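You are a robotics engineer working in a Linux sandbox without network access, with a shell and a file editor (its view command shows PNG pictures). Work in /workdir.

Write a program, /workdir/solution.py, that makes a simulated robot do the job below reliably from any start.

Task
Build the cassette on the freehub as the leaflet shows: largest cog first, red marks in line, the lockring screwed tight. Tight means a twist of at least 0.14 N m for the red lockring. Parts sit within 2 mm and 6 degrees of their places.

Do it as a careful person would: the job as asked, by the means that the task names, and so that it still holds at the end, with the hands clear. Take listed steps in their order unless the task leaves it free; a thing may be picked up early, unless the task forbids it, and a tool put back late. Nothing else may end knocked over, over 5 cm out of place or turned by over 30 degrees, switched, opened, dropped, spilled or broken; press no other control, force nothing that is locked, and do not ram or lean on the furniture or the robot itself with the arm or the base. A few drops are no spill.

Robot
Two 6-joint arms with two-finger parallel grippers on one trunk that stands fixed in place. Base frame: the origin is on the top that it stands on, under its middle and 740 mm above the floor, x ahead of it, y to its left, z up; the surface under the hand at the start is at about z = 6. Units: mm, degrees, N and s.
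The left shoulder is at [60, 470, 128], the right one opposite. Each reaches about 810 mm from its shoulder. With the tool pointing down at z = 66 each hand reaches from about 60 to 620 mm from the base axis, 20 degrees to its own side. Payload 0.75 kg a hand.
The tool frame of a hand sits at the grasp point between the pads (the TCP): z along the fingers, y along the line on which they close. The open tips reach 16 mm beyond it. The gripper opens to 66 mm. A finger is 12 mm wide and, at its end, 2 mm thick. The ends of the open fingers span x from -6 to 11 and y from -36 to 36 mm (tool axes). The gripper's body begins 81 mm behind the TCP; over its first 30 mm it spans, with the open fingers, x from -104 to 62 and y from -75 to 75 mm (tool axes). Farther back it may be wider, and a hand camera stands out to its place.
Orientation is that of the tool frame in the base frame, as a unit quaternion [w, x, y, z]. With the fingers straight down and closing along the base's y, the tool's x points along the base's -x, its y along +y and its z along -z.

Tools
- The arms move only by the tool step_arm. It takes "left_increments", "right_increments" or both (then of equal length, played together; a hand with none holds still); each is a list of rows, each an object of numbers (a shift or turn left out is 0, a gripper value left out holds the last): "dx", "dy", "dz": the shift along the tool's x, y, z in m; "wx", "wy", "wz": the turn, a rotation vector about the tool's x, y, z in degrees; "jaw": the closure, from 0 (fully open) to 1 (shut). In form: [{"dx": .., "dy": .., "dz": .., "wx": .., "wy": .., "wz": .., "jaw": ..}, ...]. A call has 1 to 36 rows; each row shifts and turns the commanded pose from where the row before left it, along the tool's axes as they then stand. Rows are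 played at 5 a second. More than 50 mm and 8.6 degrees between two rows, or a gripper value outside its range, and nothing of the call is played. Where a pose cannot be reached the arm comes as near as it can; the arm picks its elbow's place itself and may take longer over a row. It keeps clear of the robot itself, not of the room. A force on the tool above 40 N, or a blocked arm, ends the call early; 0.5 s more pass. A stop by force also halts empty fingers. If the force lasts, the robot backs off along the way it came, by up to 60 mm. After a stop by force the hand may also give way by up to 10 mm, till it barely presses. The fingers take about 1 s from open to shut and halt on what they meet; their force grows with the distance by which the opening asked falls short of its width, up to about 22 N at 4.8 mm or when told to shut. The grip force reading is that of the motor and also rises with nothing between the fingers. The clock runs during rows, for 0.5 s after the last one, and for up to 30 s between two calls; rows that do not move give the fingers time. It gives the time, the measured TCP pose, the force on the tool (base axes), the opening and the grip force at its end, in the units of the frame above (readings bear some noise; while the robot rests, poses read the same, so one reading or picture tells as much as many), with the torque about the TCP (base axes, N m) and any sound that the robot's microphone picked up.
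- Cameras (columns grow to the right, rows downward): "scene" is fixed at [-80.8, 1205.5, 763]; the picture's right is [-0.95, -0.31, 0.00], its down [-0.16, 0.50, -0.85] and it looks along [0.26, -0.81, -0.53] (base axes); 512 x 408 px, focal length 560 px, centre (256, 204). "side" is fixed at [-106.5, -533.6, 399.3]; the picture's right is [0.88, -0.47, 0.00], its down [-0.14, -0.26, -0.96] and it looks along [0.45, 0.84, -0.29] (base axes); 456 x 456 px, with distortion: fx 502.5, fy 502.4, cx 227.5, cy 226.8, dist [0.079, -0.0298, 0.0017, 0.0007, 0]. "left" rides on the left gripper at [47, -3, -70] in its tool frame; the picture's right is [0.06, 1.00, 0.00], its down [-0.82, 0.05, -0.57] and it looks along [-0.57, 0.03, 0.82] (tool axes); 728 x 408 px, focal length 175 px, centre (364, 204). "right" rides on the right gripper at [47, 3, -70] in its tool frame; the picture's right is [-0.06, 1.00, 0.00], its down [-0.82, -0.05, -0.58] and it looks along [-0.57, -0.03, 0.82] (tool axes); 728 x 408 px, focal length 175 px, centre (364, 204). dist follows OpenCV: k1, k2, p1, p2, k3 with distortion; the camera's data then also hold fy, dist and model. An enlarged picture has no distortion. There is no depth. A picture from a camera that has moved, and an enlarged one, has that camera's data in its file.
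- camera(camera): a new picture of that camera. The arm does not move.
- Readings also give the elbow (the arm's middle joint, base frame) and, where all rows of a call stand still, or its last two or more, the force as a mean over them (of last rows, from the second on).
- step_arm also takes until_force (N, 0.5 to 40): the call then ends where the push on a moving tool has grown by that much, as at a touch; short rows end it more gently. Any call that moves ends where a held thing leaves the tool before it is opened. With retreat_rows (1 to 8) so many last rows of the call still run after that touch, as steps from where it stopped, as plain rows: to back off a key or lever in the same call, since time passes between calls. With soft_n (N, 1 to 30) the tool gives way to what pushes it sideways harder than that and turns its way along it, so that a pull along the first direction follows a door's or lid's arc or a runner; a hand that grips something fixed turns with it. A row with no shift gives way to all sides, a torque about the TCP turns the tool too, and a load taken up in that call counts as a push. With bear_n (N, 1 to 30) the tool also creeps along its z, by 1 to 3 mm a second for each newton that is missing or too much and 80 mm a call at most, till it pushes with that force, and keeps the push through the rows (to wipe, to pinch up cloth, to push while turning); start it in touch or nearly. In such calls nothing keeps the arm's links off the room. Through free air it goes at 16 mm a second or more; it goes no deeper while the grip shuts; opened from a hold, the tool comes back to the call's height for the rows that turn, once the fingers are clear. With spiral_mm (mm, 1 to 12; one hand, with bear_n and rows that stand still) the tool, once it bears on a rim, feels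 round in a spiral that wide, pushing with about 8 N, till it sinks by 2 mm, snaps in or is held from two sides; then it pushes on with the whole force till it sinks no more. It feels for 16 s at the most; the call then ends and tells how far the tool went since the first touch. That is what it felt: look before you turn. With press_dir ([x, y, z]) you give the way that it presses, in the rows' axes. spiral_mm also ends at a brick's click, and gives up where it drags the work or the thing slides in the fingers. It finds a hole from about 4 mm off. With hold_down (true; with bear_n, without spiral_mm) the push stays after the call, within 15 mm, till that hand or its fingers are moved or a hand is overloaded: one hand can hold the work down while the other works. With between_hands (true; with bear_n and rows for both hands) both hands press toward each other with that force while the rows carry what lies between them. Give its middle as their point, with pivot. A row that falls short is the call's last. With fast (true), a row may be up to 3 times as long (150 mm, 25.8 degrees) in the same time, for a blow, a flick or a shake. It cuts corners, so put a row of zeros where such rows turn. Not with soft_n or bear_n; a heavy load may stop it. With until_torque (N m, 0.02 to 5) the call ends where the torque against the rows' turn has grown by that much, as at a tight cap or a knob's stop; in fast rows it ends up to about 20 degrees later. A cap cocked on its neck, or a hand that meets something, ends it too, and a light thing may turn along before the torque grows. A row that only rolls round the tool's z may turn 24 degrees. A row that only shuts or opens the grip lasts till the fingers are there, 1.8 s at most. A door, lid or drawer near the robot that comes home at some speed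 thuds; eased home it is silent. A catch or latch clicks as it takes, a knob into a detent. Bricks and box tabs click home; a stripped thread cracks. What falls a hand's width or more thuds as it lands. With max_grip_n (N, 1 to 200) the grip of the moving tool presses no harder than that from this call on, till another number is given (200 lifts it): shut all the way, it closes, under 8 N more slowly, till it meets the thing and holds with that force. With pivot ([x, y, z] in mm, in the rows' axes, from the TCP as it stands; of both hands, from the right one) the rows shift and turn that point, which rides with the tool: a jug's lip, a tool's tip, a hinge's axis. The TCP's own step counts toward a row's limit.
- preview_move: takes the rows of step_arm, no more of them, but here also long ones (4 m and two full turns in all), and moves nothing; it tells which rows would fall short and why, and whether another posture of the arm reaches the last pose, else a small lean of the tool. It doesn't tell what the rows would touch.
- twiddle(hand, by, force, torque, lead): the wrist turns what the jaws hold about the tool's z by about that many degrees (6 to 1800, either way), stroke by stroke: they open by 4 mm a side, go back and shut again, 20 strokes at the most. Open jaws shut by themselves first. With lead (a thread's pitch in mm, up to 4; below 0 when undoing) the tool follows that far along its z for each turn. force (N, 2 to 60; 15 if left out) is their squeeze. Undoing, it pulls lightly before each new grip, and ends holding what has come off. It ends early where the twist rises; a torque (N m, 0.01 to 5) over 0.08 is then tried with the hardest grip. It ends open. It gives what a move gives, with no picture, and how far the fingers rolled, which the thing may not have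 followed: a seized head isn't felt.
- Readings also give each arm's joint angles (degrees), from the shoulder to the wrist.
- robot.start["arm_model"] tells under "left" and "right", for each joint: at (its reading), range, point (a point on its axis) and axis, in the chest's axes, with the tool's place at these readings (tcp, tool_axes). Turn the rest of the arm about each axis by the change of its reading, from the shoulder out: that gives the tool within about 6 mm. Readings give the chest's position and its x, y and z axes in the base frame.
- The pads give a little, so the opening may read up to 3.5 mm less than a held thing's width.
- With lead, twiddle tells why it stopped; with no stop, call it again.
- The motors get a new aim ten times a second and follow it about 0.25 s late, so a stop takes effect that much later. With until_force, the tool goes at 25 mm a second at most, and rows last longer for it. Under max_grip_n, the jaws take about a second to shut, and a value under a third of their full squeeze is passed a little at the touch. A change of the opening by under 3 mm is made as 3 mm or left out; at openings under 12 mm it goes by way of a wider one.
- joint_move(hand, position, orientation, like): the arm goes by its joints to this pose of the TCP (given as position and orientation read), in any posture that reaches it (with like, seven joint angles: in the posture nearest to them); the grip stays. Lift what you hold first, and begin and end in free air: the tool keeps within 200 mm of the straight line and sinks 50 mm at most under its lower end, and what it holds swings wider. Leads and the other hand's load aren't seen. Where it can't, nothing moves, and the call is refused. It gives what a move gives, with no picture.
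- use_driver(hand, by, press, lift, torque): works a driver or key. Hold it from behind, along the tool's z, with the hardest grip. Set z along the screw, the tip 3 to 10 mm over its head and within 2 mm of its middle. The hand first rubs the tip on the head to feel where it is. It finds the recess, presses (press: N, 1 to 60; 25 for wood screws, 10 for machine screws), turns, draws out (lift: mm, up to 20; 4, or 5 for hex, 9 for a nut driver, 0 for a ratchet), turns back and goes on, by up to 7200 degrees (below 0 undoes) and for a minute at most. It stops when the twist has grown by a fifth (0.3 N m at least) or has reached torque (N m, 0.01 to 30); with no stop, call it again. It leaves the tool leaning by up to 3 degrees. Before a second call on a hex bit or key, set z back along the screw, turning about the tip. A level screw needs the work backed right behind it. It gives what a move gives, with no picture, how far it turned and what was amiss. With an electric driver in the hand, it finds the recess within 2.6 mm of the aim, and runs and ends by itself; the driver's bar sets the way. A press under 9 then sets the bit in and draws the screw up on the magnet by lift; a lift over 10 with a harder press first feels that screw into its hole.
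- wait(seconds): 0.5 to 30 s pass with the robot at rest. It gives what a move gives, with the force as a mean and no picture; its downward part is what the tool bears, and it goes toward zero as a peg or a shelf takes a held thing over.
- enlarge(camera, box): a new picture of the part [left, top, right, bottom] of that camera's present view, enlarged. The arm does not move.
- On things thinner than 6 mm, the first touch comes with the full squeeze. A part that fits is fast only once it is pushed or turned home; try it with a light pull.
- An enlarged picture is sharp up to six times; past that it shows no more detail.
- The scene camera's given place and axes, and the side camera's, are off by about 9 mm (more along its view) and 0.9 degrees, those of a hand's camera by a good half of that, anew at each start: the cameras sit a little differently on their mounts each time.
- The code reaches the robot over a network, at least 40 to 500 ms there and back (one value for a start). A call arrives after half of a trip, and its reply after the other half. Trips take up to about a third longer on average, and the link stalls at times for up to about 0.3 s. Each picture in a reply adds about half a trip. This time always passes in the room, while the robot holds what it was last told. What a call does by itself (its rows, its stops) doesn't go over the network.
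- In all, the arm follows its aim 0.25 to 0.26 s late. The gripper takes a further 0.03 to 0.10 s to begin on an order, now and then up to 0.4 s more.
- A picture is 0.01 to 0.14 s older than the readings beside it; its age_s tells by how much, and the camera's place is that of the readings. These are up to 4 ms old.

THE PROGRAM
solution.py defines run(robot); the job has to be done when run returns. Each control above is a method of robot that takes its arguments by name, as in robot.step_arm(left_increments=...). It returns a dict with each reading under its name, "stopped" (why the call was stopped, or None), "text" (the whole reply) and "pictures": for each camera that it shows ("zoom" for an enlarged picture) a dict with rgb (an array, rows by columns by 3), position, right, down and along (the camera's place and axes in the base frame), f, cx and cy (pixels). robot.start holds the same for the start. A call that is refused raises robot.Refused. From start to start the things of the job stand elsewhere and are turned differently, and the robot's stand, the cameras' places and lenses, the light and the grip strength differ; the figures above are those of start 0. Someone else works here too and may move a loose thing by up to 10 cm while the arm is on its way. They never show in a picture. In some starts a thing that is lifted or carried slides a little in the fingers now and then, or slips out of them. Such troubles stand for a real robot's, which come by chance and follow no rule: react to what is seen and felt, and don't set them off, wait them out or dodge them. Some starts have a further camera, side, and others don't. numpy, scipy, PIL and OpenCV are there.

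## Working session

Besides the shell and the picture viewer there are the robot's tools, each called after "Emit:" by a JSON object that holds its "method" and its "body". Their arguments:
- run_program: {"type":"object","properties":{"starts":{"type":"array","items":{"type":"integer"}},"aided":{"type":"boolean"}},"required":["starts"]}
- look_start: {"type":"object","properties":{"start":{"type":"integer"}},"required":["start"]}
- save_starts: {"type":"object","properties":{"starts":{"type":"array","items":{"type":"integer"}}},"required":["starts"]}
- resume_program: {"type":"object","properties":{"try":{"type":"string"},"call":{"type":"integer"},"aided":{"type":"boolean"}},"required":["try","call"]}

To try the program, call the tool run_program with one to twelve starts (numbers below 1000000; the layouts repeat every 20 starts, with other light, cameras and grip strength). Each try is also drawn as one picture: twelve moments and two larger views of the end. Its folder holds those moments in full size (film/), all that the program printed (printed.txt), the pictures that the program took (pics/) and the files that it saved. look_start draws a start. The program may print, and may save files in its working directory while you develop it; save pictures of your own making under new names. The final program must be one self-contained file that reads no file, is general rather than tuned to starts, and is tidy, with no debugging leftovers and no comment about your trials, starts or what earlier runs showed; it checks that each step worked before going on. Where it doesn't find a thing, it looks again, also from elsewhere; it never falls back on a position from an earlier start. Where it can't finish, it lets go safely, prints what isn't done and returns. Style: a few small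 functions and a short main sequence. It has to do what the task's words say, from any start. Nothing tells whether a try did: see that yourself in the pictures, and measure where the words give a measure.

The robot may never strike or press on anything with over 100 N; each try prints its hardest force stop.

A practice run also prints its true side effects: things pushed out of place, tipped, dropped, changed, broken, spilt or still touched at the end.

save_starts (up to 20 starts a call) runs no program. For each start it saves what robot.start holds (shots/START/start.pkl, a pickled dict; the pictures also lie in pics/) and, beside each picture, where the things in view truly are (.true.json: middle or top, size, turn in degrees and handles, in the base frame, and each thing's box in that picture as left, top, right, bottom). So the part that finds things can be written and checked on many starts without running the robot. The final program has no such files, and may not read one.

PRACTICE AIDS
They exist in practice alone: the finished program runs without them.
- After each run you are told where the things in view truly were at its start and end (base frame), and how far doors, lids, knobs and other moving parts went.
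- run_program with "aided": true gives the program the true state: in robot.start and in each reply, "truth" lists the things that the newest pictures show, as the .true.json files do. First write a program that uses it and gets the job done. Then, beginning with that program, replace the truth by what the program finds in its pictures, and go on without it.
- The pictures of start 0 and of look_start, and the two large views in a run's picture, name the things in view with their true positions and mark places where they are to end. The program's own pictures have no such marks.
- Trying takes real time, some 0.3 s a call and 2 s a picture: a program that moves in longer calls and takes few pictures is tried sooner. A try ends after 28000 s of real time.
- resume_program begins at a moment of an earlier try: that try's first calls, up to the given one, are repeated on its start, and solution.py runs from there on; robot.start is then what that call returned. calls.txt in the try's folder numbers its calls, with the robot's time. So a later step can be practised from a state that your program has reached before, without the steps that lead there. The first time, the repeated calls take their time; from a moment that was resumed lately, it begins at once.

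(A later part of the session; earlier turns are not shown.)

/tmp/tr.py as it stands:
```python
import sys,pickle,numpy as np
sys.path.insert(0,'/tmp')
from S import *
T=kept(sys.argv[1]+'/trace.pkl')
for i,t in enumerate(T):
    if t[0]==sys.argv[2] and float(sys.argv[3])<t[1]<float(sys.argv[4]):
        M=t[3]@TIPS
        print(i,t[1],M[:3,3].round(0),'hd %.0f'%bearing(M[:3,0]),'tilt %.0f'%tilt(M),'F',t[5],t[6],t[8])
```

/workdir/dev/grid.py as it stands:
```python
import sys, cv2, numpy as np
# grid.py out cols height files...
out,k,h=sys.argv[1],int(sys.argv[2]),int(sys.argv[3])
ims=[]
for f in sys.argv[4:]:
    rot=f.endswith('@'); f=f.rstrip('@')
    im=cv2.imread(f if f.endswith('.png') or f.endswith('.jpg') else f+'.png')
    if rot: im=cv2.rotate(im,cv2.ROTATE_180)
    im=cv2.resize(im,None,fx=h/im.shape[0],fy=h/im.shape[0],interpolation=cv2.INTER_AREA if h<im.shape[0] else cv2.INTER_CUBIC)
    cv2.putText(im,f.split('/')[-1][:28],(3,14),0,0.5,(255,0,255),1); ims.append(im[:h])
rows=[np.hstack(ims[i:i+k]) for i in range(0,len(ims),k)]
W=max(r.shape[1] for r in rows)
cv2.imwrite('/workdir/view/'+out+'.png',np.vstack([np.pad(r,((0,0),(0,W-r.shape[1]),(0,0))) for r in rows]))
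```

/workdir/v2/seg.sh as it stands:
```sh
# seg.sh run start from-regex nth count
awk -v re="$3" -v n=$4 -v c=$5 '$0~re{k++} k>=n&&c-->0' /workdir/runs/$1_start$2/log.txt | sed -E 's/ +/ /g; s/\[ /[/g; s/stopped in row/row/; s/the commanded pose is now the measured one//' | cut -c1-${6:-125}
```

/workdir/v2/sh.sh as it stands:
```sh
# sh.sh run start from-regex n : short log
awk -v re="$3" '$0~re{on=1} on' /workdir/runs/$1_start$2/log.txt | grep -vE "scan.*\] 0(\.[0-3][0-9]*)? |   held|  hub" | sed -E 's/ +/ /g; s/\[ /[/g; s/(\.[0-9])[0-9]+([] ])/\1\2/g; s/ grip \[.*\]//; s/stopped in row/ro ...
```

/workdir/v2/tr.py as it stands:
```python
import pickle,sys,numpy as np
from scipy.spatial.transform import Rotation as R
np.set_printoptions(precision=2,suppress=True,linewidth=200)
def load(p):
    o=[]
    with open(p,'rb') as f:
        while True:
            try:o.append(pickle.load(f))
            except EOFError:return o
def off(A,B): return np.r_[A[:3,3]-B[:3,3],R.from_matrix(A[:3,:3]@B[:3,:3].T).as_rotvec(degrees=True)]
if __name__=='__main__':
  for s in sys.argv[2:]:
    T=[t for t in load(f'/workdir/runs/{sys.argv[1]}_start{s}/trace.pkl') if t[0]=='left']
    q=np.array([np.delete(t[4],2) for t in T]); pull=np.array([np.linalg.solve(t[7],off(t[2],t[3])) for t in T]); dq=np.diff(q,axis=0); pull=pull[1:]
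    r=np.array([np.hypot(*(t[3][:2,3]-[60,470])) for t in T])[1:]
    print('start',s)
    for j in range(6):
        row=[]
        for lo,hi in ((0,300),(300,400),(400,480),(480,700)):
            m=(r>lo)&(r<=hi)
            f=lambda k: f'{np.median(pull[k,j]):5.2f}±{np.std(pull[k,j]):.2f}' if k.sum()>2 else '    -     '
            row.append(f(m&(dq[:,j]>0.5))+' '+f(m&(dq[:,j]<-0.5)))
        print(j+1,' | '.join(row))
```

View /workdir/view/out.png

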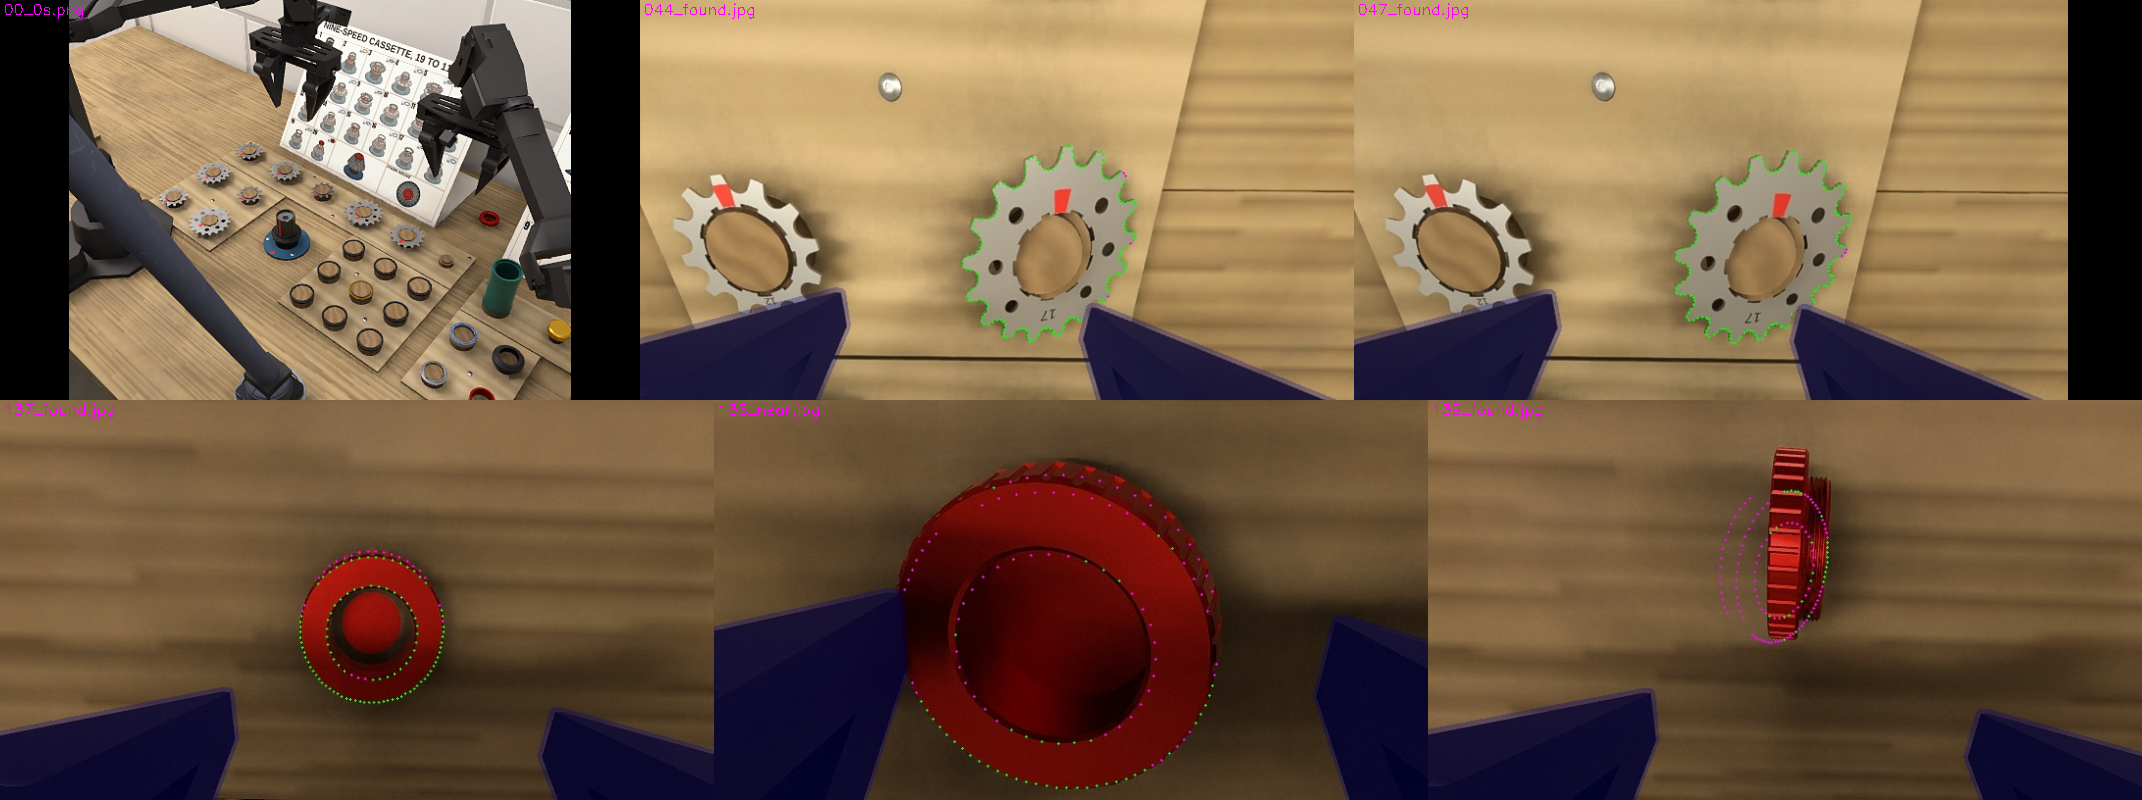

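```bash
cd /workdir; sh v2/sh.sh 045 35 "^19-tooth cog 1" 22; sh v2/sh.sh 045 31 "^spacer 0 5" 1;  grep -n "^spacer" runs/045_start31/log.txt | head -8; sh v2/sh.sh 045 31 "^18-tooth cog 1" 60 | awk '/^spacer/{on=1} on' | head -22
```

```text
19-tooth cog 1 253.2 100 
 found [228.9 333.2 20.5 15.9 -12.7 -10.6 ] 0.9 #10
 near [219.8 337.9 14.9 16.1 -10.9 -10.7] 0.9 
 near [220.8 338.2 15.2 16.1 -11.1 -10.6] 0.8 #11
 down False 4.5 [-0.7 2.7 -4.5] [-3. -3. 6.5] 
 no grip 0.0 
19-tooth cog 2 287.4 115 
 found [227.7 333.6 20.8 15.5 -13.1 -11.2] 0.9 #12
 near [219.2 337.9 15.1 15.7 -11.4 -11.6] 0.9 
 near [220.1 338.0 15.3 15.7 -11.5 -11.3] 0.8 #13
 down False 4.5 [0.7 1.3 -4.3] [-3.7 -3.5 5.5] 
 no grip 0.0 
19-tooth cog 3 317.5 128 
 found [229.2 328.9 20.2 17.9 -7.3 -20.0] 0.9 #14
 near [221.5 331.2 14.7 17.8 -6.2 -20.3] 0.8 
 near [222.2 331.8 15. 18.1 -6.5 -20.0] 0.8 #15
 down False 4.5 [0.4 2.1 -3.7] [-3.2 0.6 3.2] 
 no grip 0.0 
19-tooth cog 4 347.5 141 
 found [229.0 328.6 20.1 17.8 -7.4 -20. ] 0.9 #16
 near [218.8 330.8 14.9 18.0 -5.8 -20.1] 0.9 
 near [219.2 331.0 14.8 18.1 -5.9 -19.8] 0.9 #17
spacer 0 579.8 258 
54:spacer 0 295.3 118 
89:spacer 0 579.8 258 
96:spacer 1 619.3 282 
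104:spacer 2 659.6 303 
110:spacer 3 691.4 322 
116:spacer 4 722.2 340 
123:spacer 5 751.9 357 
162:spacer 0 977.1 476 
spacer 0 579.8 258 
 found [290.3 -41.7 21.7 0.0 0.5 0. ] 1.1 #29
 near [290.3 -41.5 21.3 0.1 0.7 0. ] 1.1 
 near [290.5 -41.3 21.3 0.0 0.6 0. ] 1.0 #30
 down False 8.0 [-0.6 -1.3 2.8] [-2.6 5.4 -0.7] 
 STOP left row 5 (left hand): the force on the tool passed its limit at 40 N (the readings are from 
 no grip 37.1 
spacer 1 619.3 282 
 found [289.8 -41.7 22.7 0.0 0.3 0. ] 0 #31
 scan [254.4 -66.1 4.8 -0.6 0.9 0. ] 0.9 #32
 found [254.5 -63.2 7.3 0.1 0.8 -0.0] 1.0 #33
 near [254.5 -63.2 7.1 0.3 0.8 -0.0] 0.8 
 near [255.1 -63.4 7.1 0.3 0.8 -0.0] 0.8 #34
 down False 3.4 [-0.4 0.3 -16.2] [0.8 -1.8 0.9] 
 no grip 0.0 
spacer 2 659.6 303 
 found [254.5 -63.4 7.3 0.1 1.0 -0.0] 1.0 #35
 near [254.4 -63.2 7.1 0.4 0.8 -0.0] 0.9 
 near [255.0 -63.4 6.9 0.3 0.8 -0.0] 0.9 #36
 down False 3.4 [-0.7 0.6 -16.6] [-5.9 17.8 -1.2] 
 no grip 0.0 
spacer 3 691.4 322 
```

```bash
cd /workdir; cat > /tmp/d.py <<'E'
import re,glob,sys,numpy as np
np.set_printoptions(precision=1,suppress=True,linewidth=200)
def nums(l): return [float(x) for x in re.findall(r'-?\d+\.\d*',l[l.index('['):l.index(']')])]
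R={}
for d in sorted(glob.glob(f'runs/{sys.argv[1]}_*')):
    for l in open(d+'/log.txt'):
        m=re.match(r'(\d+-tooth cog|spacer|gold shim|lockring) (\d+) ',l); s=l.strip()
        if m: p=m.group(1)[:2]
        if s.startswith('near'): near=nums(l)
        if s.startswith('down'): dn=nums(l); ok='True' in s
        if s.startswith('lifted') and p in('sp','go'):
            v=nums(l); R.setdefault((round((near[0]+(50 if d[-2:]=='33' else 0)-225)/70),round((near[1]-30)/70)),[]).append('%.0f/%.0f%s'%(dn[2],v[2],'t%.0f'%np.hypot(v[3],v[4]) if np.hypot(v[3],v[4])>3 else ''))
        if s.startswith('down'): R.setdefault('all',[]).append(dn+[ok])
A=np.array(R.pop('all')); print('ok',A[:,3].mean(),'pct',np.percentile(A[:,2],[2,10,25,50,75,90,98]),np.percentile(np.hypot(A[:,0],A[:,1]),[50,75,90,98]))
for k in sorted(R): print(k,' '.join(R[k]))
E
python /tmp/d.py 045;  python /tmp/tr.py runs/045_start31 left 585 612 | cut -c1-75
```

```text
ok 0.5854922279792746 pct [-7.6 -2.8 -0.5 -0.1  0.3  0.5  2.4] [0.8 1.3 2.4 3.7]
(0, -1) -1/7 -3/-0t6 -0/7t28 0/8 -0/8 -0/9 -0/7 1/9 0/8 -3/6
(0, 0) 0/8 -0/8 -1/7 -0/7 0/8 0/8 2/10 2/11 1/8
(0, 1) -0/7 0/9 -0/8 -3/4 -1/6 -0/8 -0/7 0/8 -0/8
(1, -1) 0/8t7 -2/6t8 0/8 -3/5t8 -0/8t4 1/9t8 -0/8t6 0/8t8 0/11t9
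(1, 0) 0/8 0/9 -0/9 -0/8 -2/6 -0/8 -0/10 0/10 -0/8 -1/7
(1, 1) 0/8 1/8 0/8 -1/7t3 0/7 -0/7 0/8 1/10 0/8
(2, -1) -3/5t17 -1/7t15 0/8t15 1/8t11 -0/9t16 1/6t16 1/9t17 -0/7t15 -0/7t16 -3/5t19
(2, 0) -2/6 -2/6 2/10 0/9 -2/6 0/8 -0/10 -1/8 0/8
(2, 1) -5/3 -1/7 0/10 0/8 0/8 1/8 -0/7 0/9 -0/8
257 585.8 [291. -41.  53.] hd 0 tilt 7 F [-6.6 15.5 -1.5] 66.0 go
258 587.5 [291. -41.  53.] hd 0 tilt 7 F [-5.4 12.8  0.2] 54.0 jaws
259 588.7 [291. -41.  38.] hd -0 tilt 7 F [ 0.8 -2.7  4.2] 54.0 settle
260 590.0 [290. -40.  34.] hd 0 tilt 6 F [-6.2 14.2  1.4] 54.0 settle
261 591.3 [292. -44.  35.] hd 0 tilt 7 F [ 0.9 -0.8  1.1] 54.0 settle
262 592.5 [290. -41.  37.] hd 0 tilt 6 F [ 10.3 -24.1  -0.8] 54.0 settle
263 595.6 [290. -41.  29.] hd 0 tilt 6 F [-1.4  4.5  2.6] 54.0 settle
264 596.8 [291. -44.  26.] hd 0 tilt 6 F [ 0.  -0.4  2.1] 54.0 settle
265 598.1 [292. -40.  27.] hd 0 tilt 6 F [  9.4 -22.7  -1. ] 54.0 settle
266 599.3 [293. -42.  29.] hd 0 tilt 7 F [-1.6  5.  -5.3] 54.0 settle
267 601.4 [291. -39.  15.] hd 0 tilt 7 F [-0.3  1.8  4. ] 54.0 settle
268 602.7 [290. -40.  11.] hd 0 tilt 6 F [-8.4 18.9 -1.1] 54.0 settle
269 603.9 [291. -42.  12.] hd 0 tilt 6 F [-7.  17.3 -1. ] 54.0 settle
270 605.2 [290. -42.  12.] hd -0 tilt 6 F [  5.8 -15.8  -5.4] 54.0 settle
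271 606.5 [290. -41.  14.] hd -0 tilt 6 F [  8.2 -17.8  -2.8] 54.0 settle
272 607.7 [291. -41.  11.] hd 0 tilt 7 F [-2.6  5.4 -0.7] 54.0 settle
273 609.6 [290. -42.  11.] hd 0 tilt 7 F [-5.2 11.7  0.2] 37.2 jaws
274 611.6 [289. -42.  13.] hd 1 tilt 5 F [ -3.6   7.8 -19.3] 37.2 push
```

```bash
cd /workdir; python dev/grid.py out 4 330 runs/045_start35/010_found.jpg runs/045_start35/011_near.jpg runs/045_start35/015_near.jpg runs/045_start35/017_near.jpg; sh v2/seg.sh 045 35 "^19-tooth cog 1" 1 4 150;  python /tmp/tr.py runs/045_start35 left 268 284 | cut -c1-75
```

```text
19-tooth cog 1 253.2 100 
 found [228.95 333.26 20.56 15.9 -12.73 -10.6 ] 0.94 #10
 near [219.83 337.93 14.91 16.13 -10.97 -10.71] 0.92 grip [-17.8 21.21 0. 0. -0. 40. ] 
 near [220.89 338.2 15.23 16.17 -11.12 -10.63] 0.84 grip [-17.8 21.21 0. 0. -0. 40. ] #11
104 274.1 [206. 360.  22.] hd 29 tilt 15 F [-1.4  0.   5.9] 33.0 settle
105 275.4 [205. 360.  22.] hd 29 tilt 15 F [-3.1  5.5 -1.6] 33.0 settle
106 276.7 [205. 359.  22.] hd 29 tilt 15 F [ 1.2 -0.9 -7.6] 33.0 settle
107 278.9 [208. 358.  18.] hd 29 tilt 15 F [-11.3  -1.2  33.6] 31.1 settle
108 280.2 [208. 359.  19.] hd 29 tilt 15 F [-3.  -3.   6.5] 32.2 settle
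109 282.2 [209. 358.  19.] hd 29 tilt 15 F [ 1.  -3.1  0.8] 0.0 jaws
110 283.9 [210. 358.  19.] hd 29 tilt 15 F [ 0.7 -0.9  0.9] 17.9 jaws
```

View /workdir/view/out.png

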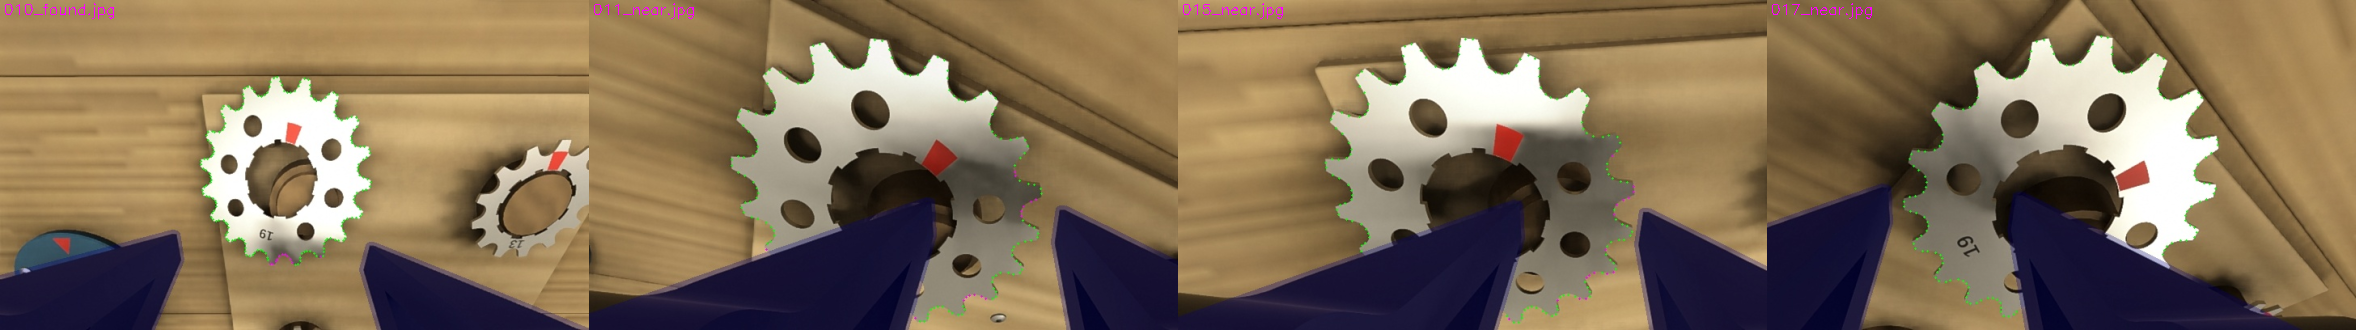

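```bash
cd /workdir && wc -l v2/a_base.py v2/b_job.py v2/dbg.py && cat v2/a_base.py
```

```text
  439 v2/a_base.py
  491 v2/b_job.py
   62 v2/dbg.py
  992 total
"""Build the cassette on the freehub: shim, cogs and spacers in turn, then the lockring."""
from collections import namedtuple

import cv2
import numpy as np
from numpy.linalg import inv, norm
from scipy.spatial.transform import Rotation

# The hand, in its own frame: the edges of a finger's end, and the middle between the two ends.
DOWN = np.diag([-1.0, 1.0, -1.0])
FINGER = np.array([[14.4, 12.6, -7.7], [9.39, 1.5, 17.3], [9.4, 0, 17.2], [-0.54, 0, 17.05], [-9.5, 2.5, -8.0]])
TIP = np.array([4.4, 0, 17.1])
# Degrees by which each joint's aim must lead it to bear the arm's weight and to overcome its friction,
# and how both grow with the joint's lever, in mm of the hand's height a degree.
PLAY = np.array([[-0.05, 0.62, -0.75, -0.05, -0.2, 0], [0.08, 0, 0.27, 0.15, 0.12, 0.05]])
LOAD = np.array([[0, -0.165, 0.21, 0, 0, 0], [0, 0.083, 0, 0, 0, 0]])
# Outward, sideways and upward: the pull in N under which the arm creeps, and its stiffness in N a mm.
CREEP, STIFFNESS = np.array([[6, 1.3, 2], [9, 6, 6]])
# A tooth's flank: its phase in degrees from the tip, and its height over the pitch circle.
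TOOTH = ([0, 43, 49, 56, 64, 71, 79, 86, 94, 109, 131, 154, 180],
         [2, 2, 1.55, 0.91, 0.1, -0.59, -1.31, -1.82, -2.24, -2.79, -3.26, -3.54, -3.64])
# Weights of red, green and blue that tell each kind of surface from what lies round it; steel may look darker too.
BRIGHT, STEEL, RED, BLUE, GOLD, DARK = np.array(
    [[.3, .3, .4, 0], [-.3, 0, 1.3, 1], [1, -.8, -.2, 0], [-.7, 0, .7, 0], [.4, .6, -1.2, 0], [-.8, -.2, 0, 0]])
# The freehub: height of its top rim, and from there the face of its foot and the seat of the first part.
TOP, FOOT, SEAT = 71.8, -67.6, -38.1
BORE = 16.3
ROUND = np.arange(0, 360, 10)


class Failure(Exception):
    """The job can't go on."""


# Poses are 4 x 4 matrices, in mm; angles are in degrees.

def turn(*vector):
    return Rotation.from_rotvec(np.ravel(vector), degrees=True).as_matrix()


def pose(p=(0, 0, 0), R=np.eye(3)):
    M = np.eye(4)
    M[:3, :3], M[:3, 3] = R, p
    return M


def spin(*vector):
    return pose(R=turn(*vector))


def apply(M, points):
    return np.asarray(points) @ M[:3, :3].T + M[:3, 3]


def offset(A, B):
    """The shift and the turn that take pose B to pose A."""
    return np.r_[A[:3, 3] - B[:3, 3], Rotation.from_matrix(A[:3, :3] @ B[:3, :3].T).as_rotvec(degrees=True)]


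def moved(M, shift, rotation=(0, 0, 0)):
    return pose(M[:3, 3] + shift, turn(rotation) @ M[:3, :3])


def bearing(v):
    return np.degrees(np.arctan2(v[1], v[0]))


def tilt(M):
    return np.degrees(np.arccos(min(1, abs(M[2, 2]))))


def polar(r, a, z=0):
    return np.c_[r * np.cos(np.radians(a)), r * np.sin(np.radians(a)), z + 0 * np.asarray(a)]


# An outline tells, for an eye in the thing's frame, rows of [point, direction of the edge, colour on its left].

def curve(f, t, colour):
    return np.c_[f(t), f(t + 0.5) - f(t - 0.5), np.tile(colour, (len(t), 1))]


def arc(r, z, colour, middle=0, half=180, n=60):
    return curve(lambda a: polar(r, a, z), middle + half * (2 * np.arange(n) + 1 - n) / n, colour)


def path(corners, colour, counts):
    return np.vstack([curve(lambda t: a + np.outer((t + 1) / (n + 1), b - a), np.arange(n), colour)
                      for a, b, n in zip(corners, corners[1:], counts) if n])


def wall(r, height, colour, eye, bore=False):
    edge = arc(r, 0, colour, n=72)
    facing = ((eye - edge[:, :3])[:, :2] * edge[:, :2]).sum(1) > 0
    edge[facing != bore, 2] = -height
    return edge


def hub_outline(eye):
    """The freehub's frame lies in the middle of its top rim; the red arrow on its foot is on its -x."""
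    near, arrow = bearing(eye), np.array([[-31, 0], [-41.5, 5], [-41.5, -5], [-31, 0]])
    return np.vstack([arc(6.05, -6.75, -BRIGHT, n=40), arc(14.85, -6.65, BRIGHT, near + 180, 70, 30),
                      arc(14.96, -0.14, BRIGHT, near, 75, 30), arc(44.2, FOOT, BLUE, near, 120, 80),
                      path(np.c_[arrow, [FOOT + 1.8] * 4], RED, [10, 8, 10])])


def finger_outline(gap):
    right = FINGER + [0, gap / 2, 0]
    return np.vstack([path(right, DARK, [16, 0, 12, 16]), path(right[::-1] * [1, -1, 1], DARK, [16, 12, 0, 16])])


# A part's frame lies in the middle of its top face; a cog's red mark is on its -x.
# Clarity is the share of its outline that commonly shows; each tint weighs red, green, blue and 1 to above 0 on its face.

Part = namedtuple('Part', 'name radius height outline clarity teeth tints pegged rough',
                  defaults=[1, 0, [(0, 0, 0, 1)], None, 0.12])


def cog(teeth):
    pitch = 6.35 / np.sin(np.pi / teeth)
    phases = (360 * np.arange(teeth)[:, None] + [-20, 20, 60, 75, 115, 160, 200, 245, 285, 300]).ravel()
    edge = curve(lambda t: polar(pitch + np.interp(abs((t + 180) % 360 - 180), *TOOTH), 180 + t / teeth), phases, STEEL)
    return Part(f'{teeth}-tooth cog', pitch + 1.5, 1.8, lambda eye: edge, 1, teeth)


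def shim_outline(eye):
    return np.vstack([arc(21, 0, GOLD, n=72), arc(17.9, 0, -GOLD, bearing(eye), 100, 40)])


def spacer_outline(eye):
    return np.vstack([wall(21, 2.56, DARK, eye), wall(17.9, 2.56, -DARK, eye, bore=True)])


def pegged_outline(eye):
    return np.vstack([wall(21, 2.56, DARK, eye), arc(16, 0.44, -DARK, n=72)])


def lockring_outline(eye):
    near, shade = bearing(eye), np.array([.6, 0, 0, 1])
    return np.vstack([arc(19.4, -0.4, RED, near + 180, 115, 56), arc(19.4, -6, RED, near, 50, 16),
                      arc(19, 0, shade, near, 50, 16), arc(12.3, 0, shade * [-1, 1, 1, 1], n=36)])


SHIM = Part('gold shim', 21, 1.85, shim_outline, 0.7)
SPACER = Part('spacer', 21, 2.56, spacer_outline, 0.85, tints=[(1, 0, -1, 45), (-1, 0, 1.2, 22)], pegged=pegged_outline)
LOCKRING = Part('lockring', 19.4, 12, lockring_outline, 0.85, tints=[(1, -1.8, 0, -10)], rough=0.3)
HUB_FOOT = Part('freehub', 44.2, 4.2, lambda eye: arc(44.2, 0, BLUE))


def variants(yaws=(0,), tilts=(), heights=(0,)):
    leans = [np.zeros(3)] + [t * axis for k, t in enumerate(tilts, 1) for axis in polar(1, np.arange(0, 360, 60 / k))]
    return [pose([0, 0, z], turn(lean) @ turn(0, 0, a)) for z in heights for lean in leans for a in yaws]


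def tooth_turns(part):
    return np.arange(-2, 3) * 72 / part.teeth if part.teeth else (0,)


class Picture:
    """A hand camera's picture, with the pose from which it was taken."""

    def __init__(self, shot, lens):
        self.image = cv2.GaussianBlur(shot['rgb'].astype('f4'), (0, 0), 0.8)
        self.f, self.centre, self.lens = shot['f'], np.array([shot['cx'], shot['cy']]) - 0.5, lens

    def pixels(self, points):
        p = apply(inv(self.lens), points)
        return self.centre + self.f * p[..., :2] / np.maximum(p[..., 2:], 1)

    def sample(self, u, blur=0):
        image = cv2.GaussianBlur(self.image, (0, 0), blur) if blur > 0.5 else self.image
        return cv2.remap(image, *np.moveaxis(u.astype('f4'), -1, 0), cv2.INTER_LINEAR, borderValue=(np.nan,) * 3)

    def hide(self, *clouds):
        """Blank out what some points enclose; a second cloud leaves a hole."""
        hulls = [cv2.convexHull(np.int32(self.pixels(points))) for points in clouds]
        cv2.fillPoly(self.image, hulls, (np.nan,) * 3)
        cv2.polylines(self.image, hulls, True, (np.nan,) * 3, 7)

    def search(self, outline, W, span, variants=(np.eye(4),), step=0.5):
        """The variants of pose W, each shifted in W's plane to where its outline meets the most contrast; best first."""
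        eye = apply(inv(W), self.lens[:3, 3])
        flat = lambda p: (p[..., :2] - eye[:2]) * eye[2] / (eye[2] - p[..., 2:]) / step
        edges = [outline(apply(inv(V), eye)) for V in variants]
        spots = [flat(apply(V, edge[:, :3])) - flat(np.zeros(3)) for V, edge in zip(variants, edges)]
        half, room = int(min(np.abs(spots).max(), 100 / step)) + 2, int(span / step)
        g = np.arange(-half - room, half + room + 1) * step
        grid = apply(W, np.stack(np.meshgrid(g, g, [0]), -1)[:, :, 0])
        top = self.sample(self.pixels(grid), 0.6 * step * self.f / norm(eye))
        slope = np.nan_to_num(np.gradient(top, axis=1) + 1j * np.gradient(top, axis=0))
        slope /= norm(slope, axis=2, keepdims=True) + 8
        slope = np.dstack([slope, (slope ** 2).sum(2)]).astype('c8')
        matches = []
        for V, edge, spot in zip(variants, edges, spots):
            along = flat(apply(V, edge[:, :3] + 0.01 * edge[:, 3:6])) - flat(np.zeros(3)) - spot
            left = along @ [[1j], [-1]] * np.sign(eye[2]) / norm(along, axis=1, keepdims=True)
            kernel = np.zeros((2 * half + 1, 2 * half + 1, 4), 'c8')
            cells = np.int32(spot.T[::-1].clip(-half, half) + half + 0.5)
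            np.add.at(kernel, tuple(cells), left ** [1, 1, 1, 2] * edge[:, 6:] / len(edge))
            score = sum(cv2.matchTemplate(f(slope), f(kernel), cv2.TM_CCORR) for f in (np.real, np.imag))
            shift = (np.array(cv2.minMaxLoc(score)[3]) - room) * step * (1 - V[2, 3] / eye[2])
            matches.append((score.max(), W @ moved(V, [*shift, 0])))
        return [M for _, M in sorted(matches, key=lambda match: -match[0])]

    def edges(self, edge, W, reach):
        """Where an outline is drawn, its normals, and how far along them the picture's own edges lie."""
        u = self.pixels(apply(W, edge[:, :3]))
        along = self.pixels(apply(W, edge[:, :3] + 0.01 * edge[:, 3:6])) - u
        n = along[:, ::-1] * [-1, 1] / (norm(along, axis=1, keepdims=True) + 1e-12)
        s = np.arange(-reach - 1, reach + 1.01, 0.5)
        v = self.sample(u[:, None] + s[:, None] * n[:, None])
        drop = v[:, :-2] - v[:, 2:]
        seen = np.isfinite(drop).all((1, 2))
        d = np.nan_to_num((drop * edge[:, None, 6:9]).sum(-1))
        d = np.maximum(d, -d * edge[:, 9:])
        i, k = np.arange(len(d)), d[:, 1:-1].argmax(1) + 1
        a, b, c = d[i, k - 1], d[i, k], d[i, k + 1]
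        at = s[k + 1] + np.clip(0.25 * (a - c) / np.minimum(a - 2 * b + c, -1e-6), -0.25, 0.25)
        return u, n, at, seen, seen & (b > 2.5), np.sign(np.nan_to_num(drop[i, k]).sum(1))

    def fit(self, outline, W, spread=(3, 3, 3, 3, 3, 3), reach=1.5, rough=0.12):
        """Refine a pose, and the glow of bright over dark, on the edges; also gives the share of them that fit."""
        scale, x = self.f / norm(W[:3, 3] - self.lens[:3, 3]), np.zeros(7)
        placed, stiff = lambda x: W @ pose(x[:3], turn(x[3:6])), np.diag(1 / np.r_[spread, 0.5] ** 2)
        for r in np.geomspace(max(reach * scale, 2), max(1.8 * rough * scale, 2), 6):
            edge = outline(apply(inv(placed(x)), self.lens[:3, 3]))
            u, n, at, seen, found, glow = self.edges(edge, placed(x), r)
            error = lambda x: (((self.pixels(apply(placed(x), edge[:, :3])) - u) * n).sum(1) - at + glow * x[6]) * found
            for _ in range(4):
                e = error(x)
                J = np.stack([(error(x + d) - e) / 1e-3 for d in np.eye(7) * 1e-3], 1)
                weighed = J.T / (1 + (e / (0.2 * r)) ** 2) ** 2 / (0.4 * r) ** 2
                x = x - np.linalg.solve(weighed @ J + stiff, weighed @ e + stiff @ x)
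        good = found & (abs(error(x)) < max(0.7, rough * scale))
        return placed(x), good.sum() / max(seen.sum(), 0.5 * len(edge))

    def locate(self, part, W, span, tilts=(), heights=(0,), step=0.5):
        """A part's pose within some span of pose W, and how well it fits: about 1 where it is plainly seen."""
        guesses, spread = variants(tooth_turns(part), tilts, heights), (3, 3, 6 * step, 4, 4, 3 if part.teeth else 0.1)
        outlines = [part.outline, part.pegged] if part.pegged and W[2, 3] < 35 else [part.outline]
        fits = [(*self.fit(outline, guess, spread, 3 * step, part.rough), outline) for outline in outlines
                for guess in self.search(outline, W, span, guesses, step)[:1 + len(guesses) // 15]]
        W, _, outline = max(fits, key=lambda found: found[1])
        W, share = self.fit(outline, W, spread, 3 * step, part.rough)
        colours = self.sample(self.pixels(apply(W, polar(part.radius - 1.7, ROUND)))[None])[0]
        face = np.min([colours @ tint[:3] + tint[3] for tint in part.tints], 0)
        if (face < 0).sum() > (face > 0).sum():
            return W, 0
        if part.teeth:
            turns = 360 * np.arange(part.teeth) / part.teeth
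            points = np.stack([polar(r, 180 + turns) for r in (19, 20, 21)])
            redness = np.nan_to_num(self.sample(self.pixels(apply(W, points))) @ RED[:3]).mean(0)
            W = W @ spin(0, 0, turns[redness.argmax()] * (redness.max() > 45))
        return W, share / part.clarity


def lens_pose(shot):
    axes = np.stack([shot['right'], shot['down'], shot['along']], 1)
    return pose(shot['position'], Rotation.from_matrix(axes).as_matrix())


class Hand:
    """One arm. `aim` is its commanded pose, `read` its measured one, and `tool` that with its lean put right."""

    def __init__(self, robot, side, reach=565):
        self.robot, self.side, self.model = robot, side, robot.start['arm_model'][side]
        self.shoulder = np.add(robot.start['chest position'], self.model['point'][1])
        self.note(robot.start)
        self.aim, self.lean, self.reach, self.back, self.shut = self.read, np.eye(3), reach, np.inf, False
        self.camera = inv(self.read) @ lens_pose(robot.start['pictures'][side])

    def note(self, reply):
        w, x, y, z = reply[self.side + '_orientation']
        self.read = pose(reply[self.side + '_position'], Rotation.from_quat([x, y, z, w]).as_matrix())
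        self.gap, self.joints = reply[self.side + '_finger_gap'], reply[self.side + '_joint angles']
        self.force = np.array(reply[self.side + '_wrist_force'])
        self.twist = -self.read[:3, 2] @ reply[self.side + '_wrist_torque']
        return reply

    @property
    def tool(self):
        return pose(self.read[:3, 3], self.lean @ self.read[:3, :3])

    def level(self, W):
        """Correct the hand's lean by a thing that is known to stand level, and give that thing's pose anew."""
        before = self.tool
        self.lean = turn(np.degrees(np.cross(W[:3, 2], [0, 0, 1]))) @ self.lean
        return self.tool @ inv(before) @ W

    def within_reach(self, goal, axis=None):
        """Slant a pose, then draw it back, until the wrist is near enough to the shoulder and short of `back`."""
        for _ in range(150):
            wrist = goal[:3, 3] - 200 * self.lean.T @ goal[:3, 2]
            clear = wrist[0] < self.back or tilt(goal) > 33
            if clear and norm(wrist - self.shoulder) < self.reach:
                break
            about = np.cross(wrist - self.shoulder if clear else [1, 0, 0], [0, 0, 1]) if axis is None else axis
            goal = moved(goal, 0, about / norm(about)) if tilt(goal) < 44 else moved(goal, [-1, 0, 0])
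        return goal

    def rows(self, aim, step=30):
        d = offset(aim, self.aim)
        n, rows = int(max(norm(d[:3]) / step, norm(d[3:]) / 8)) + 1, []
        for _ in range(n):
            row = np.r_[d[:3] @ self.aim[:3, :3] / 1000, d[3:] @ self.aim[:3, :3]] / n
            rows.append(dict(zip(('dx', 'dy', 'dz', 'wx', 'wy', 'wz'), row.tolist())))
            self.aim = moved(self.aim, d[:3] / n, d[3:] / n)
        return rows

    def play(self, rows, **options):
        """Play rows; False if the robot stopped them."""
        rows = rows + [{'dx': 0.0}]
        for i in range(0, len(rows), 36):
            if self.note(self.robot.step_arm(**{self.side + '_increments': rows[i:i + 36]}, **options))['stopped']:
                self.aim = self.read
                return False
        lag = offset(self.aim, self.read)
        if norm(lag[:3]) > 45 or norm(lag[3:]) > 9:
            LOG('   LAG', self.side, lag, V(self.read), self.force)
            self.swing(self.read)
            return False
        return True

    def swing(self, aim):
        """Go to a pose by the joints. That also sets the aim anew, which the robot drops where it can't reach it."""
        x, y, z, w = Rotation.from_matrix(aim[:3, :3]).as_quat().tolist()
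        try:
            reply = self.robot.joint_move(hand=self.side, position=aim[:3, 3].tolist(), orientation=[w, x, y, z], like=self.joints)
            self.aim = self.read if self.note(reply)['stopped'] else aim
        except self.robot.Refused as e:
            LOG('   REFUSED', e)
            self.aim = self.read

    def go(self, *goals, step=30):
        rows = []
        for goal in map(self.within_reach, goals):
            rows += self.rows(pose(goal[:3, 3], self.lean.T @ goal[:3, :3]), step)
        return self.play(rows)

    def travel(self, goal):
        """Go to a pose over the top of everything on the bench."""
        raised = lambda M: moved(M, [0, 0, max(0, 135 - M[2, 3])])
        for step in (30, 15, 10):
            if self.go(raised(self.tool), raised(goal), goal, step=step):
                return
            inward = (self.shoulder - self.read[:3, 3]) * [1, 1, 0]
            self.swing(moved(self.read, 20 * inward / norm(inward) + [0, 0, 40]))
        raise Failure(f'the way of the {self.side} hand is blocked')

    def push(self, shift, step=30, **options):
        return self.play(self.rows(moved(self.aim, shift), step), **options)

    def lift(self, height, step=30):
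        """Raise the hand by that much, however far it trails its aim."""
        goal = self.read[2, 3] + height
        return all(self.push([0, 0, goal - self.read[2, 3]], step) for _ in range(4) if goal - self.read[2, 3] > 4)

    def roll(self, angle, step, **options):
        """Turn the wrist clockwise, as seen from above."""
        n, self.aim = int(abs(angle) / step) + 1, self.aim @ spin(0, 0, angle)
        return self.play([{'wz': float(angle / n)}] * n, **options)

    def jacobian(self):
        """How the tool shifts and turns for one degree of each joint."""
        M, axes = np.eye(4), []
        for rest, now, point, axis in zip(self.model['at'], self.joints, self.model['point'], self.model['axis']):
            if any(axis):
                axes.append((M[:3, :3] @ axis, apply(M, point)))
                M = M @ pose(point, turn(np.multiply(axis, now - rest))) @ inv(pose(point))
        return np.array([np.r_[np.radians(np.cross(u, apply(M, self.model['tcp']) - p)), u] for u, p in axes]).T

    def settle(self, goal, held, within=1.2, height=1.5, tries=4):
        """Bring a frame on the hand near a pose in spite of the joints' friction, pulling each joint just enough."""
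        for _ in range(tries):
            miss, J = offset(goal, self.tool @ held), self.jacobian()
            if norm(miss[:2]) < within and abs(miss[2]) < height and norm(miss[3:]) < 1.2:
                return True
            need, pull = (np.linalg.solve(J, d) for d in (offset(goal @ inv(held), self.tool), offset(self.aim, self.read)))
            sag, friction = PLAY + LOAD * abs(J[2])
            harder = np.sign(need) * (pull - sag) + np.maximum(0.7 * abs(need), 0.06)
            enough = np.sign(need) * np.clip(harder, abs(need) + friction, abs(need) + 2.5 * friction + 0.7)
            lead = J @ (sag + np.where(abs(need) < 0.06, 0.7 * (pull - sag), enough))
            if not self.play(self.rows(moved(self.read, lead[:3], lead[3:]))) or self.force[2] > 20:
                self.play(self.rows(self.read))
                break
        return False

    def ease(self, goal, held, within, height=1.0):
        """Bring it onto the pose finely: under a pull too weak to make them slip, the joints creep."""
        self.settle(goal, held, 1, height, 7)
        for _ in range(35):
            outward = turn(0, 0, bearing(self.read[:3, 3] - self.shoulder))
            miss = offset(goal, self.tool @ held)[:3] @ outward
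            if norm(miss[:2]) < within:
                return True
            pull = np.clip(miss * [30, 6, 1], -CREEP, CREEP)
            lead = outward @ ((pull + self.force @ outward) / STIFFNESS)
            if not self.play(self.rows(moved(self.aim, lead)) + [{'dx': 0.0}] * int(2 + 8 * min(1, norm(miss[:2])))):
                break
        return False

    def jaws(self, gap, **options):
        self.shut = gap == 0
        return self.play([{'jaw': float(np.clip(1 - gap / 66, 0, 1))}, {'dx': 0.0}], **options)

    def enlarged(self, box):
        return self.robot.enlarge(camera=self.side, box=[int(b) for b in box])['pictures']['zoom']

    def close_up(self, points):
        wide = Picture(self.robot.start['pictures'][self.side], self.tool @ self.camera)
        u, size = wide.pixels(points), np.array(wide.image.shape[1::-1])
        low = np.clip(u.min(0), 0, size - 40)
        return self.enlarged(np.r_[low, np.clip(u.max(0), low + 40, size)])

    def picture(self, shot):
        pic = Picture(shot, self.tool @ self.camera)
        finger = np.vstack([FINGER, FINGER[[1, 3]] + 2.6 * (FINGER[[0, 4]] - FINGER[[1, 3]])]) + [0, self.gap / 2, 0]
        for side in (1, -1):
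            pic.hide(apply(self.tool, finger * [1, side, 1]))
        return pic

    def look(self, W, radius, depth=0):
        """A picture enlarged round a disc or a cylinder, with the fingers blanked out."""
        return self.picture(self.close_up(apply(W, np.vstack([polar(radius, ROUND), polar(radius, ROUND, -depth)]))))

    def see(self, part, W, span, tilts=(), heights=(0,)):
        """Look for a part within some span of a pose; gives its pose and the share of its outline that fits."""
        return self.look(W, part.radius + span + 3).locate(part, W, span, tilts, heights, 0.5 if span < 10 else 0.8)

    def calibrate(self):
        """Find where the camera truly sits on the hand, from the open fingers."""
        outline = lambda eye: finger_outline(self.gap)
        pic = Picture(self.robot.camera(camera=self.side)['pictures'][self.side], self.camera)
        guesses = [pic.search(outline, pose([0, 0, z]), 20, step=1)[0] for z in range(-16, 17, 4)]
        fits = [pic.fit(outline, guess, (3, 3, 3, .3, .3, .3), 2) for guess in guesses]
        self.camera = inv(max(fits, key=lambda found: found[1])[0]) @ self.camera
        pic = Picture(self.close_up(apply(self.tool, outline(None)[:, :3])), self.camera)
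        fingers, share = pic.fit(outline, np.eye(4), (2, 2, 2, .4, .4, .4), 1)
        self.camera = inv(fingers) @ self.camera
        return share
```

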